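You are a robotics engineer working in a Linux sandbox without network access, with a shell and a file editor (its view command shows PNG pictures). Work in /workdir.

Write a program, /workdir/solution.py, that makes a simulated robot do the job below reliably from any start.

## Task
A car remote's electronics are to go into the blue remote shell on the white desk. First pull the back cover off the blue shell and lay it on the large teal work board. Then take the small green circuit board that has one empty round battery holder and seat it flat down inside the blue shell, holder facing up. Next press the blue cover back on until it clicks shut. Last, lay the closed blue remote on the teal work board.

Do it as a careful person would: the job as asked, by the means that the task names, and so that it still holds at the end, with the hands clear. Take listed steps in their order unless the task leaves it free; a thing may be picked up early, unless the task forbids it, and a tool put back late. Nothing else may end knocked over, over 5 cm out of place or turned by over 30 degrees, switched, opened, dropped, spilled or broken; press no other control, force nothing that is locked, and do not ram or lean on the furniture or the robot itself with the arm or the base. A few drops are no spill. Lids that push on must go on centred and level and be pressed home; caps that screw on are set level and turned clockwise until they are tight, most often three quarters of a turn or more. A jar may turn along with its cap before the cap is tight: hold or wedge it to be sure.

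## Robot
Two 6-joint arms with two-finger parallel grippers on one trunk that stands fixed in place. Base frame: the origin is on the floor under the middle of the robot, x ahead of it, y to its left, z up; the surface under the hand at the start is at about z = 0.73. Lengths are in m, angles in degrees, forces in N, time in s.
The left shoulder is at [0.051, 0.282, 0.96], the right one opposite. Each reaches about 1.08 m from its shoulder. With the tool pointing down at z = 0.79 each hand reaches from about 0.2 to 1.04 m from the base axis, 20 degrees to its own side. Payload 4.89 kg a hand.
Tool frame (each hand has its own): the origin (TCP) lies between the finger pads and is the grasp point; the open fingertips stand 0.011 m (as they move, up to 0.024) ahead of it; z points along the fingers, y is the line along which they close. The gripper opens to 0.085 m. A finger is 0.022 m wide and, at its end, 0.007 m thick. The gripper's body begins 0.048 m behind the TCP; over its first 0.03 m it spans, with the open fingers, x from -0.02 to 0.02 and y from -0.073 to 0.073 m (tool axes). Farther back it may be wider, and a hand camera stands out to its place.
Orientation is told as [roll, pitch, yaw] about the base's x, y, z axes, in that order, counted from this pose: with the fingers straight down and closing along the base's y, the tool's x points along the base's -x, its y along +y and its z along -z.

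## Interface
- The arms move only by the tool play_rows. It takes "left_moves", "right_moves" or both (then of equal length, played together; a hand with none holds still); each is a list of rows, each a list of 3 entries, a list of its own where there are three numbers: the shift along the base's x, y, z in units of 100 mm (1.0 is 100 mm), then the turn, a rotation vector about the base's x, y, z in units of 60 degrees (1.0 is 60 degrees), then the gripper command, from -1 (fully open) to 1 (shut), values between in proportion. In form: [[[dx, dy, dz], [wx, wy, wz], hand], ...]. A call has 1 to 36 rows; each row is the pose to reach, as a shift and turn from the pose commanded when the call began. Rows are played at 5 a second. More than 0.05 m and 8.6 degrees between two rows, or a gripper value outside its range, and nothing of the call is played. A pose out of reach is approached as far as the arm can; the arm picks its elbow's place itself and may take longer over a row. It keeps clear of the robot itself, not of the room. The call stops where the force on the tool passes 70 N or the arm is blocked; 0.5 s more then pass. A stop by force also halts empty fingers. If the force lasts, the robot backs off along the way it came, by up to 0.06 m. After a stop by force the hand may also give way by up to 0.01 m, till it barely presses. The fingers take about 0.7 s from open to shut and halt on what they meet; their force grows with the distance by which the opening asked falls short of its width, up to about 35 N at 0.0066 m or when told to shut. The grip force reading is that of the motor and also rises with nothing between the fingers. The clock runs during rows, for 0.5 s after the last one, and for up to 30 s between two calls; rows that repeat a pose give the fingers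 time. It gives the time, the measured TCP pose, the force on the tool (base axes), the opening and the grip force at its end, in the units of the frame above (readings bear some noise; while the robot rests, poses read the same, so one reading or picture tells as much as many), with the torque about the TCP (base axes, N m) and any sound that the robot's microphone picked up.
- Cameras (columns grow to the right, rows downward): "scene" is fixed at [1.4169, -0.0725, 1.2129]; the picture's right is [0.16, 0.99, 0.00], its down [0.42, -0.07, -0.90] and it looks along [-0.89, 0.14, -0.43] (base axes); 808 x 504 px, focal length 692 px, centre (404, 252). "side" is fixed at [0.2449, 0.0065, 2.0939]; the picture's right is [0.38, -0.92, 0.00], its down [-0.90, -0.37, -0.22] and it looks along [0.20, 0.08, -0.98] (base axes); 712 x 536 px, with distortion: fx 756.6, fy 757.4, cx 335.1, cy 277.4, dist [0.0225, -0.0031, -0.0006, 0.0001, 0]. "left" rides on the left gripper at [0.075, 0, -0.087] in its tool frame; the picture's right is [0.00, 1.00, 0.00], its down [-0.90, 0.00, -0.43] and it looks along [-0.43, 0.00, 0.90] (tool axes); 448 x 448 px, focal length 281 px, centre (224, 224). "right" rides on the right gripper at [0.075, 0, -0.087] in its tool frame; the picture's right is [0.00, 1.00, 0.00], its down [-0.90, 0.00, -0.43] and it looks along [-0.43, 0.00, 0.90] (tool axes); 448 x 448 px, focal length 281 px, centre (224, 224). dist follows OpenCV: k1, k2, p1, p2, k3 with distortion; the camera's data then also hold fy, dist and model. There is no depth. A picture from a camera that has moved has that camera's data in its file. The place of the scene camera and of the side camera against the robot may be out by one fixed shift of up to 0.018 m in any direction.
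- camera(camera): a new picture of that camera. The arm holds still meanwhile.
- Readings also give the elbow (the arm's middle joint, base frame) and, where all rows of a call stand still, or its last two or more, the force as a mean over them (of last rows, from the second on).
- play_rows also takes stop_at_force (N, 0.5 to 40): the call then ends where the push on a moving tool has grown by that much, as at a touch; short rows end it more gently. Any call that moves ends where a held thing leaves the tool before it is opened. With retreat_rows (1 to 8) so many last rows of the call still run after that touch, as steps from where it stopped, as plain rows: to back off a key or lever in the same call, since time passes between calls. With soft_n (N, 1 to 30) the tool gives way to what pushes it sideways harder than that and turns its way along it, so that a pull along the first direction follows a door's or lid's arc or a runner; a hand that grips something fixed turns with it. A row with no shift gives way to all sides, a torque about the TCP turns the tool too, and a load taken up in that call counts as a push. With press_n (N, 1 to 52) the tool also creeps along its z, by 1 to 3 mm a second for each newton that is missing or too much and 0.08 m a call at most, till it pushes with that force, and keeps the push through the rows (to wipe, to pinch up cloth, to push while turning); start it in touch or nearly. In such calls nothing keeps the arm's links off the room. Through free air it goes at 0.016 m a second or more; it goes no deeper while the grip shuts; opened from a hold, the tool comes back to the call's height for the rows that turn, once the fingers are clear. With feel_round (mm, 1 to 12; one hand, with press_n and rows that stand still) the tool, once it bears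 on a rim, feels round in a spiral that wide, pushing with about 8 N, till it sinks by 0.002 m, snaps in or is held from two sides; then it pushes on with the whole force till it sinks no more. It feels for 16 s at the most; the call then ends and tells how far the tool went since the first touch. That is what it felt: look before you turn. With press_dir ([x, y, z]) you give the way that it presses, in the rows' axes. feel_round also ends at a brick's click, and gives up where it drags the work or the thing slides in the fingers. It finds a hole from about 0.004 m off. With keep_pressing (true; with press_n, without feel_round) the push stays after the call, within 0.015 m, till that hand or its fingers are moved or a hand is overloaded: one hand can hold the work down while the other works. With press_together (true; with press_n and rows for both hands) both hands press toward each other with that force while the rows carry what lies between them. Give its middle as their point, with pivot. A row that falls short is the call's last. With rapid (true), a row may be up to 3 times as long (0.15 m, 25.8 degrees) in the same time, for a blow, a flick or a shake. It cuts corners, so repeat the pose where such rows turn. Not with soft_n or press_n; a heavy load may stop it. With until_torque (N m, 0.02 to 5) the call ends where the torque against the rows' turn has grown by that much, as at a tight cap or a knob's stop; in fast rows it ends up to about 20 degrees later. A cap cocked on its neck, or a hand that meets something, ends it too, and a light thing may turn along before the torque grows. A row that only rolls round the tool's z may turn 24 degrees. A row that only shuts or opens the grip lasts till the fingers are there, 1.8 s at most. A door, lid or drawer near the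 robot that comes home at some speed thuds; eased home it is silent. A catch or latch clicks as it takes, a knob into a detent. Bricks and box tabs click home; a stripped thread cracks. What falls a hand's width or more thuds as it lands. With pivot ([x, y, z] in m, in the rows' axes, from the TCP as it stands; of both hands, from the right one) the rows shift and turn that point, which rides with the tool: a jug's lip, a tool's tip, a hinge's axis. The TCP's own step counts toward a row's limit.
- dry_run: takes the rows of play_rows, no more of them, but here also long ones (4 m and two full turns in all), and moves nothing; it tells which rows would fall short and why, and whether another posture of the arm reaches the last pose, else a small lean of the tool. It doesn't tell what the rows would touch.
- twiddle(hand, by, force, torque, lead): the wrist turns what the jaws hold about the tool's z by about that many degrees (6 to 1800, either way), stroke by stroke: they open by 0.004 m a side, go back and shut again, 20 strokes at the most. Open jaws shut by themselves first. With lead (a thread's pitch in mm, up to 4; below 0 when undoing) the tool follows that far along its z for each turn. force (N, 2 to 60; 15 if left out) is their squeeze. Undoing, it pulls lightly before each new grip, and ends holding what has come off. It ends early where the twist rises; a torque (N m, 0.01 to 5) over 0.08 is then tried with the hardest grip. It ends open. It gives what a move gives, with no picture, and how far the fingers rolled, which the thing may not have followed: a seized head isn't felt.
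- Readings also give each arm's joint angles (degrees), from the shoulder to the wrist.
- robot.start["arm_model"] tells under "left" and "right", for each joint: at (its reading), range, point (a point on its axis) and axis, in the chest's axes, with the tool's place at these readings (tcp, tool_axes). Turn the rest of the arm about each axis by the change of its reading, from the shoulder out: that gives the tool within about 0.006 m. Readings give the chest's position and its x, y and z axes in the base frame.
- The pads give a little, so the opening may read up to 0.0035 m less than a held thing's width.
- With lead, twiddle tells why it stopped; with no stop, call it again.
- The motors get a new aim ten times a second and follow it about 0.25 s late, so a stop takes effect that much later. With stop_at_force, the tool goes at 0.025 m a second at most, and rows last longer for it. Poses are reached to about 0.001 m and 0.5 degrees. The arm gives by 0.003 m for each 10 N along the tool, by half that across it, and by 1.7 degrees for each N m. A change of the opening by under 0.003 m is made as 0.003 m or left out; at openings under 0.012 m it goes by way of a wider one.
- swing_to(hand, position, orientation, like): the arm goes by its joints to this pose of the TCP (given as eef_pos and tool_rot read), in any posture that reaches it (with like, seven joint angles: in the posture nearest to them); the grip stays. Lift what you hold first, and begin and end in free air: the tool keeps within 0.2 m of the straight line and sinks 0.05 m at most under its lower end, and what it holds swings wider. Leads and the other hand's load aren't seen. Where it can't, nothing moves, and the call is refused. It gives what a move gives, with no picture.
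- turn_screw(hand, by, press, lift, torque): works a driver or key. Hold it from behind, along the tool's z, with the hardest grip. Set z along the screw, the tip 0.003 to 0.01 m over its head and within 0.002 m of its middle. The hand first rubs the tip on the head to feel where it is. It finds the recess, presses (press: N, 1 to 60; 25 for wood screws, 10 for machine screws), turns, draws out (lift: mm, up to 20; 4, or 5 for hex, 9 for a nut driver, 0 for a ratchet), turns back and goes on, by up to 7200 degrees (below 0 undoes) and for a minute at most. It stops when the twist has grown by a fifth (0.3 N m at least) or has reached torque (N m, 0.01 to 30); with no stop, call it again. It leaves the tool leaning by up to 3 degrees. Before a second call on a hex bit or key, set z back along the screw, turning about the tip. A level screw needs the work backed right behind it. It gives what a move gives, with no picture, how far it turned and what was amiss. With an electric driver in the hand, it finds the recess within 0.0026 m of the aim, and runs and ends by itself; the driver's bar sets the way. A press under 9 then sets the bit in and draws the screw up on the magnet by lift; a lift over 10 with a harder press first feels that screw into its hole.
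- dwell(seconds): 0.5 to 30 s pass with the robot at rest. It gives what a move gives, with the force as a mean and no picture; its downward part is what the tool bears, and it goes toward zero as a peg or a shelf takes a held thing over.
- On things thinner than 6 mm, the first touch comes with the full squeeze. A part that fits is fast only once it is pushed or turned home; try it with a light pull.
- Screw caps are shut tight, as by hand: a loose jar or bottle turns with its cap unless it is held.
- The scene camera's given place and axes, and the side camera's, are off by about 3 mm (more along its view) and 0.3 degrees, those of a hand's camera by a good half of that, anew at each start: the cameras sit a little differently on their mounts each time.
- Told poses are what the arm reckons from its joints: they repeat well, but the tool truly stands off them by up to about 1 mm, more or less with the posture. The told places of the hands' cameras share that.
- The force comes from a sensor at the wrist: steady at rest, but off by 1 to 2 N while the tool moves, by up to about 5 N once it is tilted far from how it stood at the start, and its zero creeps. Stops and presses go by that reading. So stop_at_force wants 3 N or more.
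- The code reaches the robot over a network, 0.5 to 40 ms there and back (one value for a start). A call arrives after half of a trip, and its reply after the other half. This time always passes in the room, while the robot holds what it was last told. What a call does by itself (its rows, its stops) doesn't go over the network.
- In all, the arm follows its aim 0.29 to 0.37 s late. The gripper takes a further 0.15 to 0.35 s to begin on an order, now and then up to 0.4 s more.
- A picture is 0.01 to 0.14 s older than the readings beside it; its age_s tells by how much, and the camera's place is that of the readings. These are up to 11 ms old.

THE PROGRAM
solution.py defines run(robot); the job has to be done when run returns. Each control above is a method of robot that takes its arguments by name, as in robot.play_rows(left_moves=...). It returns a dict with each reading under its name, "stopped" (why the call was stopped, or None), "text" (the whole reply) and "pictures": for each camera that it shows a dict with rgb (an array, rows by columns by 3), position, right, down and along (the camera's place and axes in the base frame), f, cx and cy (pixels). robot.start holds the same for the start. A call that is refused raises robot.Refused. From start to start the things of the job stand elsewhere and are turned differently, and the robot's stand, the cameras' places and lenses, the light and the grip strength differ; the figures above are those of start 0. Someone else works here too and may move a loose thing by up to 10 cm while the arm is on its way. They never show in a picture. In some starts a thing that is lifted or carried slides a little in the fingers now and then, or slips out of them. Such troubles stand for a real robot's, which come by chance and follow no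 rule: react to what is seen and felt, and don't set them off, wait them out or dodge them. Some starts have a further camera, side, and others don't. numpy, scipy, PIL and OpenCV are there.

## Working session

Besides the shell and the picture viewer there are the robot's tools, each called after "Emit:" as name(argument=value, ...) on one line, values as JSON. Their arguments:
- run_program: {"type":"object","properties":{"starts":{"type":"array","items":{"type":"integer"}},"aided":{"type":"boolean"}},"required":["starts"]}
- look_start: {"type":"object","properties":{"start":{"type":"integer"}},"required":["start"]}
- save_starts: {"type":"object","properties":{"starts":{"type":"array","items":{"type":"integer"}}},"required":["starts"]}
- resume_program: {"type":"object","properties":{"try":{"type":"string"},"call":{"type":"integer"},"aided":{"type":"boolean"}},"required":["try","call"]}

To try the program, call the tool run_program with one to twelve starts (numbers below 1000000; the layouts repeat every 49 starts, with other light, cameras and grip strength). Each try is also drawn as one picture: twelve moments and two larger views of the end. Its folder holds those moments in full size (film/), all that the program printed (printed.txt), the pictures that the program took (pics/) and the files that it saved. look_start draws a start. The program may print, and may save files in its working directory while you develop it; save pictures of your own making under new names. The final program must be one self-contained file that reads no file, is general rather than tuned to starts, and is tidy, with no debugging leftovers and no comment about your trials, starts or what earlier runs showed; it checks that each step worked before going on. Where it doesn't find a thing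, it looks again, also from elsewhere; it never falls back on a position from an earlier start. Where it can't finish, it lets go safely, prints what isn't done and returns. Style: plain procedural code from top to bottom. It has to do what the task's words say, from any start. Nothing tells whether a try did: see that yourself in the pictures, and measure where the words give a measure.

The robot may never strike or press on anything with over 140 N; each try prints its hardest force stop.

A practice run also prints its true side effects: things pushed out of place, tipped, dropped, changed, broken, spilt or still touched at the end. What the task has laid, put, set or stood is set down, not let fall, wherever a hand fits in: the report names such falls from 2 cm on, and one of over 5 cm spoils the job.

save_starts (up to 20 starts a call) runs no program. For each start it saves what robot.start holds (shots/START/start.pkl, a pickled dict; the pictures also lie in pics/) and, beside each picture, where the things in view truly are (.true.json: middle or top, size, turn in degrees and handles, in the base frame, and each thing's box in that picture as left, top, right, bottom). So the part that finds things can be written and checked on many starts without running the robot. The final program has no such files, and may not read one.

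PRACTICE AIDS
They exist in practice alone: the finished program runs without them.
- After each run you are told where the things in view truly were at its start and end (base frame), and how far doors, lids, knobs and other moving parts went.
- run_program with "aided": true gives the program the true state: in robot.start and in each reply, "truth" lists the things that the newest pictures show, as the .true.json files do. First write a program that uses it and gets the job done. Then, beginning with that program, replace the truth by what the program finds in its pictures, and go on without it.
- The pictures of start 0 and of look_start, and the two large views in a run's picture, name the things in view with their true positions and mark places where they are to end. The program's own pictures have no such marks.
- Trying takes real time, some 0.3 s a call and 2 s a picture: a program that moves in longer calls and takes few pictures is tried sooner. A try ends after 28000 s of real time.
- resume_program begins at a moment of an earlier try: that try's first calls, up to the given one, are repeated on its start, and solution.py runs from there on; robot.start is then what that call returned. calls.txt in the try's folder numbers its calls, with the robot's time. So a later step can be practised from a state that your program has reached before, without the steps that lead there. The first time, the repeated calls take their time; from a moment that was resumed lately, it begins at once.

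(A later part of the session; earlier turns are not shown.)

```bash
cd /workdir/dev && sed -n 441,900p src.py
```

```text
def locate(hand, part, turn=None):
    """Measures a part where it was last seen, or else searches the desk for it: its pose and the pictures."""
    if not leaning():
        park(OTHER[hand])
    for lookout in [None] + LOOKOUTS[hand]:
        guess = state['last seen'].pop(part, None) if lookout is None else detect(survey(hand, lookout), part)
        if guess is None:
            continue
        state['first seen'].setdefault(part, guess)
        result = measure(hand, part, guess, GRASPS[part]['turn'] if turn is None else turn)
        if result is not None:
            state['last seen'][part] = result[0]
            return result
    raise Setback(NAME[part] + ' is not to be seen')


def locate_for_grasp(hand, part):
    """The part's pose. Until a grasp has worked, views from two sides also show how far the camera is off."""
    if hand in state['calibrated']:
        return locate(hand, part)[0]
    pose = state['last seen'].get(part)
    if pose is None:
        pose = locate(hand, part)[0]
    turn = GRASPS[part]['turn']
    aside = -120 if wrap(pose[3] + turn - middle_yaw(hand, pose)) > 0 else 120
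    for _ in range(3):
        other, other_pics = locate(hand, part, turn + aside)
        pose, pics = locate(hand, part, turn)
        axes, other_axes = spin(pics[0]['yaw'])[:2, :2], spin(other_pics[0]['yaw'])[:2, :2]
        error = np.linalg.lstsq(axes - other_axes, (pose - other)[:2], rcond=None)[0]
        if np.linalg.norm(state['camera shift'][hand][:2] - error) < 0.007 and not apart(pose, other, 0.015, 2):
            state['camera shift'][hand][:2] -= error
            pose[:2] -= axes @ error
            return pose
    raise Setback(NAME[part] + ' does not lie still')


def free_place(hand, surface, near):
    """A pose with room around it on the desk or on the work board, as close to near as can be."""
    z, wanted = (BOARD, 0.08) if surface == 'board' else (DESK, 0.06)
    for lookout in LOOKOUTS[hand][1::-1] if surface == 'board' else LOOKOUTS[hand][:2]:
        room, cells = free_room(survey(hand, lookout), surface, z)
        room[(np.abs(cells[..., 0] - 0.60) > 0.17) | (np.abs(cells[..., 1] - 0.03) > 0.3)] = 0
        merit = 10 * np.minimum(room, wanted) - np.linalg.norm(cells[..., :2] - near[:2], axis=-1)
        cell = np.unravel_index(merit.argmax(), room.shape)
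        if room[cell] > 0.045:
            return level(cells[cell], 180.0)
    raise Setback('there is no free place on the ' + surface)


# ---------------------------------------------------------------- handling parts

def offset_in_hand(hand, pose):
    """The position of a pose in the tool's frame, and its yaw against the tool's."""
    return (pose[:3] - tcp(hand)) @ tool_axes(*attitude(hand)), wrap(pose[3] - attitude(hand)[0])


def carried_pose(hand):
    """Where the held part should be by the arm's readings."""
    offset, turn = state['held'][hand]['offset']
    return level(tcp(hand) + tool_axes(*attitude(hand)) @ offset, attitude(hand)[0] + turn)


def lowest_point(hand):
    bare_cover = state['held'][hand]['part'] == 'cover' and state['open']
    return carried_pose(hand)[2] + (RIM_TOP if bare_cover else 0.0)


def note_grip(hand, pose):
    """Notes how the hand's camera sees a part that has just been gripped at this pose."""
    held, pic = state['held'][hand], picture(hand)
    seen, share = fit([pic], held['part'], pose, 0.003, slack=0.00001, may_tilt=bool(tilt(pose)))
    pose = seen if share > 0.55 else pose
    held['from camera'] = (pose[:3] - pic['origin']) @ pic['axes'], pose[3] - pic['yaw']


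def seen_in_hand(hand):
    """Where the held part is by the hand's camera. One that has slid is at an unknown height and is gripped anew."""
    held, pic = state['held'][hand], picture(hand)
    offset, turn = held['from camera']
    gripped = level(pic['origin'] + pic['axes'] @ offset, pic['yaw'] + turn)
    pose, share = fit([pic], held['part'], gripped, 0.003, slack=0.00001)
    if share < 0.45 or apart(pose, gripped, 0.0015, 2.0):
        raise Slip(NAME[held['part']] + ' has slid in the fingers')
    held['offset'] = offset_in_hand(hand, pose)
    return pose


def close_on(hand, part, pose):
    """Shuts the fingers on a part that lies at this pose, and opens them again if the width is not the part's."""
    before = state['opening'][hand]
    set_fingers(hand, 0.0)
    if abs(opening(hand) - GRASPS[part]['width']) > 0.0025:
        set_fingers(hand, before)
        state['calibrated'].discard(hand)
        raise Setback('the fingers have no proper hold of ' + NAME[part])
    state['held'][hand] = {'part': part, 'offset': offset_in_hand(hand, pose)}
    state['set down'].discard(part)


def slide_clear(part, pose):
    """Slides a part away from what is in the fingers' way, by a light press on its middle."""
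    grasp = GRASPS[part]
    hand = grasp['hand']
    rise(hand, 0.05)
    on_board = abs(pose[2] - BOARD) < 0.003 or (part == 'cover' and abs(pose[2] + RIM_TOP - BOARD) < 0.0015)
    way = (free_place(hand, 'board' if on_board and not tilt(pose) else 'desk', pose) - pose)[:3] * [1, 1, 0]
    way *= 0.04 / np.linalg.norm(way)
    top = to_base(pose, [0.0, 0.0, grasp['top']]) + tip_length(0.0) * UP
    state['opening'][hand] = 0.0
    move(hand, top + 0.03 * UP, reachable(hand, top, pose[3] + grasp['turn']))
    if feel(hand, top + 0.008 * UP, step=0.003) or touch_down(hand, 0.016):
        move(hand, tcp(hand) + way, step=0.002, press_n=7)
        state['last seen'][part] = pose + [*way, 0.0, 0.0, 0.0]
    rise(hand, 0.04)
    raise Setback('the fingers had no room beside ' + NAME[part])


def pick(part, pose, twist=0.0):
    """Feels for the part's top and for room beside it, grips it and lifts it to the carrying height."""
    grasp = GRASPS[part]
    hand, turn, normal = grasp['hand'], grasp['turn'] + twist, rotation(*pose[3:])[:, 2]
    point = to_base(pose, [grasp['x'], 0.0, grasp['top'] + tip_length(grasp['probe'])])
    yaw = reachable(hand, point, pose[3] + turn)
    roll, pitch, _ = [pose[5], pose[4], 0.0] @ spin(turn)
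    state['opening'][hand] = grasp['probe']
    move(hand, point + 0.028 * normal, yaw, pitch, roll, step=0.015, rest=5)
    if not (feel(hand, point + 0.009 * normal, step=0.003) or feel(hand, point - 0.009 * normal)):
        raise Setback(NAME[part] + ' is no longer under the fingers')
    error = (tcp(hand) - point) @ normal
    if error > (0.004 if hand in state['calibrated'] else 0.008):
        slide_clear(part, pose)
    if hand not in state['calibrated']:
        # the touch tells the true height, and with it the camera's error in height
        state['camera shift'][hand][2] += error
        pose = raised(pose, error)

    if grasp['tips'] < grasp['top']:
        tips = point + (error - tip_length(grasp['probe']) - grasp['top'] + grasp['tips']) * normal
        move(hand, tcp(hand) + 0.015 * normal, rest=0)
        set_fingers(hand, grasp['pass'])
        lowest = tips + tip_length(grasp['pass']) * normal
        short = 0.0
        if feel(hand, lowest + 0.005 * normal, step=0.003) or feel(hand, lowest):
            short = max(0.0, (tcp(hand) - lowest) @ normal) + 0.0007
        if short > 0.0035:
            slide_clear(part, pose)
        move(hand, tips + (tip_length(grasp['width']) + short) * normal)

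    close_on(hand, part, pose)
    state['calibrated'].add(hand)
    state['last seen'].pop(part, None)
    note_grip(hand, pose)
    move(hand, tcp(hand) + max(0.008, CARRY - lowest_point(hand)) * UP, yaw, step=0.006, rest=0)


def carry(hand, pose, step=0.02):
    """Brings the held part to this pose."""
    offset, turn = state['held'][hand]['offset']
    yaw = reachable(hand, pose, pose[3] - turn)
    move(hand, pose[:3] - tool_axes(yaw) @ offset, yaw, step=step)


def carry_over(hand, pose):
    """Brings the held part over this pose, at its present height."""
    carry(hand, level([*pose[:2], carried_pose(hand)[2]], pose[3]))


def release(hand):
    part = state['held'].pop(hand)['part']
    set_fingers(hand, max(GRASPS[part]['pass'], opening(hand) + 0.008))
    rise(hand, 0.035)


def put_down(hand):
    """Sets the held part down at its resting place."""
    part = state['held'][hand]['part']
    if lowest_point(hand) < CARRY - 0.003:
        rise(hand, CARRY - lowest_point(hand), step=0.006)
    carry_over(hand, state['rest'][part])
    if not touch_down(hand, carried_pose(hand)[2] - (DESK - RIM_TOP - 0.005)):
        raise Setback('nothing bears ' + NAME[part])
    pose = carried_pose(hand)
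    release(hand)
    state['last seen'][part] = pose
    if part != 'shell' or pose[2] < DESK + 0.002:
        state['set down'].add(part)


def sight_shell(hand, filled):
    """Measures the shell from both sides, while the hand carries a part low over the desk."""
    marker, lift = ('pcb', SHELL_FLOOR) if filled else ('shell', 0.0)
    guess, z = state['last seen']['shell'], tcp(hand)[2]
    for _ in range(3):
        yaw = reachable(hand, guess, guess[3] - state['held'][hand]['offset'][1])
        near = np.sign((tcp(hand) - guess[:3]) @ heading(yaw + 90)) or 1.0
        pics = [view(hand, guess, yaw, z, 0.035, side) for side in (0.055 * near, -0.055 * near)]
        found = [pose for pose in (detect(pic, marker, guess[2] + lift) for pic in pics) if pose is not None]
        if not found:
            break
        pose, share = fit(pics, marker, found[-1], 0.004, slack=0.02)
        if share > 0.55 and not apart(pose, guess, 0.015, 10):
            shell = shell_around(pics, pose) if filled else pose
            if shell is None:
                state['askew'] = True
                break
            state['last seen']['shell'] = shell
            return shell
        guess = raised(found[-1], -lift)
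    del state['last seen']['shell']
    state['seated'] = False
    raise Setback('the shell is not as it was left')


def fit_onto(hand, shell, height):
    """Lines the held part up with the shell, lowers it till it touches at about this height in it, and lets go."""
    target = raised(shell, height + 0.004)
    carry_over(hand, target)
    seen_in_hand(hand)
    carry(hand, target, step=0.005)
    for attempt in range(8):
        # small moves scatter by a few tenths of a millimetre, so each one is checked and the demand eased
        if not apart(seen_in_hand(hand), target, 0.0004 + 0.00005 * attempt, 0.5 + 0.05 * attempt):
            break
        carry(hand, target)
    else:
        raise Setback('the part does not line up with the shell')
    if not touch_down(hand, 0.009):
        raise Setback('the shell is no longer under the hand')
    part = state['held'][hand]['part']
    release(hand)
    state['last seen'][part] = raised(shell, height)


def take_over():
    """The left hand takes the shell from the leaning right hand, whose fingers reach too low to set it down."""
    if 'cover' not in state['set down']:
        # a fallen cover may lean on the shell or lie in its place
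        move(RIGHT, state['meeting point'] + 0.05 * heading(OPEN_YAW), step=0.005)
        state['rest']['shell'] = free_place(LEFT, 'desk', carried_pose(RIGHT))
    shell, grasp = carried_pose(RIGHT), GRASPS['shell']
    point = to_base(shell, [grasp['x'], 0.0, grasp['tips'] + tip_length(grasp['width'])])
    state['opening'][LEFT] = grasp['pass']
    move(LEFT, point + 0.045 * UP, OPEN_YAW)
    move(LEFT, point, OPEN_YAW, step=0.008, stop_at_force=8)
    close_on(LEFT, 'shell', shell)


def withdraw():
    """The leaning right hand lets go and backs out the way it came."""
    state['held'].pop(RIGHT, None)
    set_fingers(RIGHT, 0.06)
    move(RIGHT, tcp(RIGHT) - 0.08 * tool_axes(OPEN_YAW, OPEN_PITCH)[:, 2], step=0.02, rest=0)
    park(RIGHT)


def empty_hands():
    """Sets down whatever the hands hold."""
    if leaning() and RIGHT in state['held']:
        if state['open'] and state['held'].get(LEFT, {}).get('part') == 'cover':
            put_down(LEFT)
        if LEFT not in state['held']:
            take_over()
    if leaning():
        withdraw()
    for hand in list(state['held']):
        put_down(hand)


def recover():
    """After a setback: forgets what has slipped out, sets down the rest and lifts the hands clear."""
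    state['readings'] = state['robot'].dwell(seconds=1.5)
    state['held'] = {hand: held for hand, held in state['held'].items() if opening(hand) > 0.012}
    for hand in (LEFT, RIGHT):
        if hand not in state['held'] and tcp(hand)[2] < DESK + 0.08 and not (hand == RIGHT and leaning()):
            move(hand, np.append(tcp(hand)[:2], DESK + 0.09), step=0.01, rest=0)
    empty_hands()


# ---------------------------------------------------------------- the steps of the job

def open_remote():
    """The left hand lifts the remote by its cover, the right one grips the shell, and the left one pulls."""
    home = locate(LEFT, 'cover')[0]
    spot = free_place(LEFT, 'board', home)
    home = locate_for_grasp(LEFT, 'cover')
    state['rest'].update(cover=home, shell=home)
    state['set down'].clear()
    state['laid'] = False
    pick('cover', home)
    x, y = np.clip(state['first seen']['cover'][:2], [0.52, -0.14], [0.64, -0.02])
    carry(LEFT, level([x, y, CARRY], OPEN_YAW + 180))
    remote = seen_in_hand(LEFT)

    axes = tool_axes(OPEN_YAW, OPEN_PITCH)
    upper_corner = tip_length(0.04) * axes[:, 2] + 0.011 * axes[:, 0]
    point = to_base(remote, [0.005, 0.0, 0.005]) - upper_corner
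    state['opening'][RIGHT] = 0.06
    move(RIGHT, point - 0.09 * axes[:, 2] + 0.06 * UP, OPEN_YAW, OPEN_PITCH, rest=0)
    move(RIGHT, point - 0.05 * axes[:, 2], OPEN_YAW, OPEN_PITCH)
    if move(RIGHT, point, OPEN_YAW, OPEN_PITCH, step=0.005, stop_at_force=8):
        raise Setback('something is in the way of the right hand')
    move(RIGHT, point, OPEN_YAW, OPEN_PITCH)
    state['meeting point'] = point
    close_on(RIGHT, 'shell', remote)

    state['heard'] = ''
    for _ in range(8):
        play(LEFT, [(lift * UP, np.zeros(3)) for lift in (0.001, 0.002, 0.003, 0.003, 0.003)])
        gap = carried_pose(LEFT)[2] - carried_pose(RIGHT)[2]
        if 'pop' in state['heard'] or (gap > 0.007 and abs(state['readings']['left_contact_force'][2]) < 2.5):
            break
    else:
        raise Setback('the cover does not come off')
    state['open'], state['rest']['cover'] = True, spot
    rise(LEFT, 0.008 - gap)
    move(LEFT, tcp(LEFT) - 0.05 * heading(OPEN_YAW), step=0.015, rest=0)
    empty_hands()


def lay_on_board():
    """Checks that the cover, alone or on the remote, has been laid on the work board; if not, lays it there."""
    cover, pics = locate(LEFT, 'cover')
    if 'cover' in state['set down'] and board_share(pics[0], cover) > 0.8:
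        state['open'] = bool(cover[2] < BOARD - RIM_TOP / 2)
        state['laid'] = True
        return
    state['rest']['cover'] = free_place(LEFT, 'board', cover)
    pick('cover', locate_for_grasp(LEFT, 'cover'))
    put_down(LEFT)


def set_shell_down():
    """Checks that a shell that has fallen lies flat on the desk; if not, picks it up and sets it down so."""
    shell = locate(LEFT, 'shell')[0]
    if not tilt(shell) and abs(shell[2] - DESK) < 0.002:
        state['set down'].add('shell')
        return
    state['rest']['shell'] = free_place(LEFT, 'desk', shell)
    pick('shell', locate_for_grasp(LEFT, 'shell'))
    put_down(LEFT)


def seat_pcb():
    """Checks whether the circuit board lies flat in the shell; if not, takes it by its holder and puts it there."""
    pcb, pics = locate(RIGHT, 'pcb')
    if 'pcb' in state['rest'] and pcb[2] > DESK + 0.003:
        shell = shell_around(pics, pcb)
        if shell is not None and not state['askew']:
            state['last seen']['shell'], state['seated'] = shell, True
            return
        # it may have come to lie on the rim, where it hides the shell
        shell = state['last seen'].setdefault('shell', raised(pcb, -RIM_TOP))
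    else:
        shell = locate(RIGHT, 'shell')[0]
    pcb = locate_for_grasp(RIGHT, 'pcb')
    state['rest'].setdefault('pcb', pcb)
    # the holder is round, so the hand may take it a little twisted to keep its wrist in range
    twist = min(range(-20, 21, 2), key=lambda twist: 0.1 * abs(twist) + max(
        162, *(abs(wrap(pose[3] + twist - middle_yaw(RIGHT, pose))) for pose in (pcb, shell))))
    pick('pcb', pcb, twist)
    state['askew'] = False
    fit_onto(RIGHT, sight_shell(RIGHT, filled=False), RIM_TOP - PCB_FACE)


def close_remote():
    """Sets the cover on the shell and presses on its middle till it snaps shut."""
    cover = locate_for_grasp(LEFT, 'cover')
    state['laid'] = False
    pick('cover', cover)
    shell = sight_shell(LEFT, filled=True)
    state['heard'] = ''
    fit_onto(LEFT, shell, 0.002)
    cover = locate(LEFT, 'cover')[0]
    if tilt(cover) or not -0.003 < cover[2] - shell[2] < 0.005 or apart(cover, shell, 0.002, 3):
        raise Setback('the cover does not lie square on the shell')

    middle = to_base(cover, [0.0, 0.0, REMOTE_TOP + tip_length(0.0)])
    set_fingers(LEFT, 0.0)
    move(LEFT, middle + 0.005 * UP, step=0.01)
    if not touch_down(LEFT, 0.009):
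        raise Setback('the cover is no longer under the fingers')
    for force in range(8, 53, 4):
        if 'snap' not in state['heard']:
            hold_still(LEFT, press_n=force)
    rise(LEFT, 0.05, step=0.003)
    if 'snap' not in state['heard'] or 'pop' in state['heard'].split('snap')[-1]:
        raise Setback('the cover has not snapped shut')
    state['open'] = False


def steps_left():
    assembled = state['seated'] and not state['open']
    fallen = state['open'] and not state['seated'] and 'shell' not in state['set down']
    steps = [(not assembled and not state['open'], open_remote, 'pull the cover off'),
             (not assembled and not state['laid'], lay_on_board, 'lay the cover on the work board'),
             (fallen, set_shell_down, 'set the shell down'),
             (not state['seated'], seat_pcb, 'seat the circuit board'),
             (not assembled, close_remote, 'press the cover on'),
             (not assembled or not state['laid'], lay_on_board, 'lay the remote on the work board')]
    return [(step, words) for due, step, words in steps if due]


def let_go_and_park():
    """Leaves the hands empty and clear of everything, whatever has happened."""
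    for hand in (LEFT, RIGHT):
        try:
            if state['held'].pop(hand, None):
                touch_down(hand, 0.06)
                set_fingers(hand, 0.055)
            if hand == RIGHT and leaning():
                withdraw()
            park(hand)
        except (Setback, state['robot'].Refused) as trouble:
            print('The', hand, 'hand could not be parked:', trouble)


def run(robot):
    state.update({'robot': robot, 'readings': robot.start, 'heard': '', 'yaw': {LEFT: 0.0, RIGHT: 0.0},
                  'opening': {LEFT: FULL_OPENING, RIGHT: FULL_OPENING}, 'white': {}, 'calibrated': set(),
                  'camera shift': {LEFT: np.zeros(3), RIGHT: np.zeros(3)}, 'first seen': {}, 'last seen': {},
                  'held': {}, 'rest': {}, 'set down': set(),
                  'open': False, 'seated': False, 'askew': False, 'laid': False})
    setbacks, upset = [], False
    for _ in range(MAX_STEPS):
        try:
            if upset:
                recover()
                upset = False
            if not steps_left() or any(setbacks.count(text) > MAX_REPEATS for text in setbacks):
                break
            steps_left()[0][0]()
        except (Setback, robot.Refused) as trouble:
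            print('Setback:', trouble)
            if not isinstance(trouble, Slip):
                setbacks.append(str(trouble))
            upset = True
    let_go_and_park()
    left = [words for _, words in steps_left()]
    print('Not done: ' + '; '.join(left) if left else 'The closed remote lies on the work board.')
```

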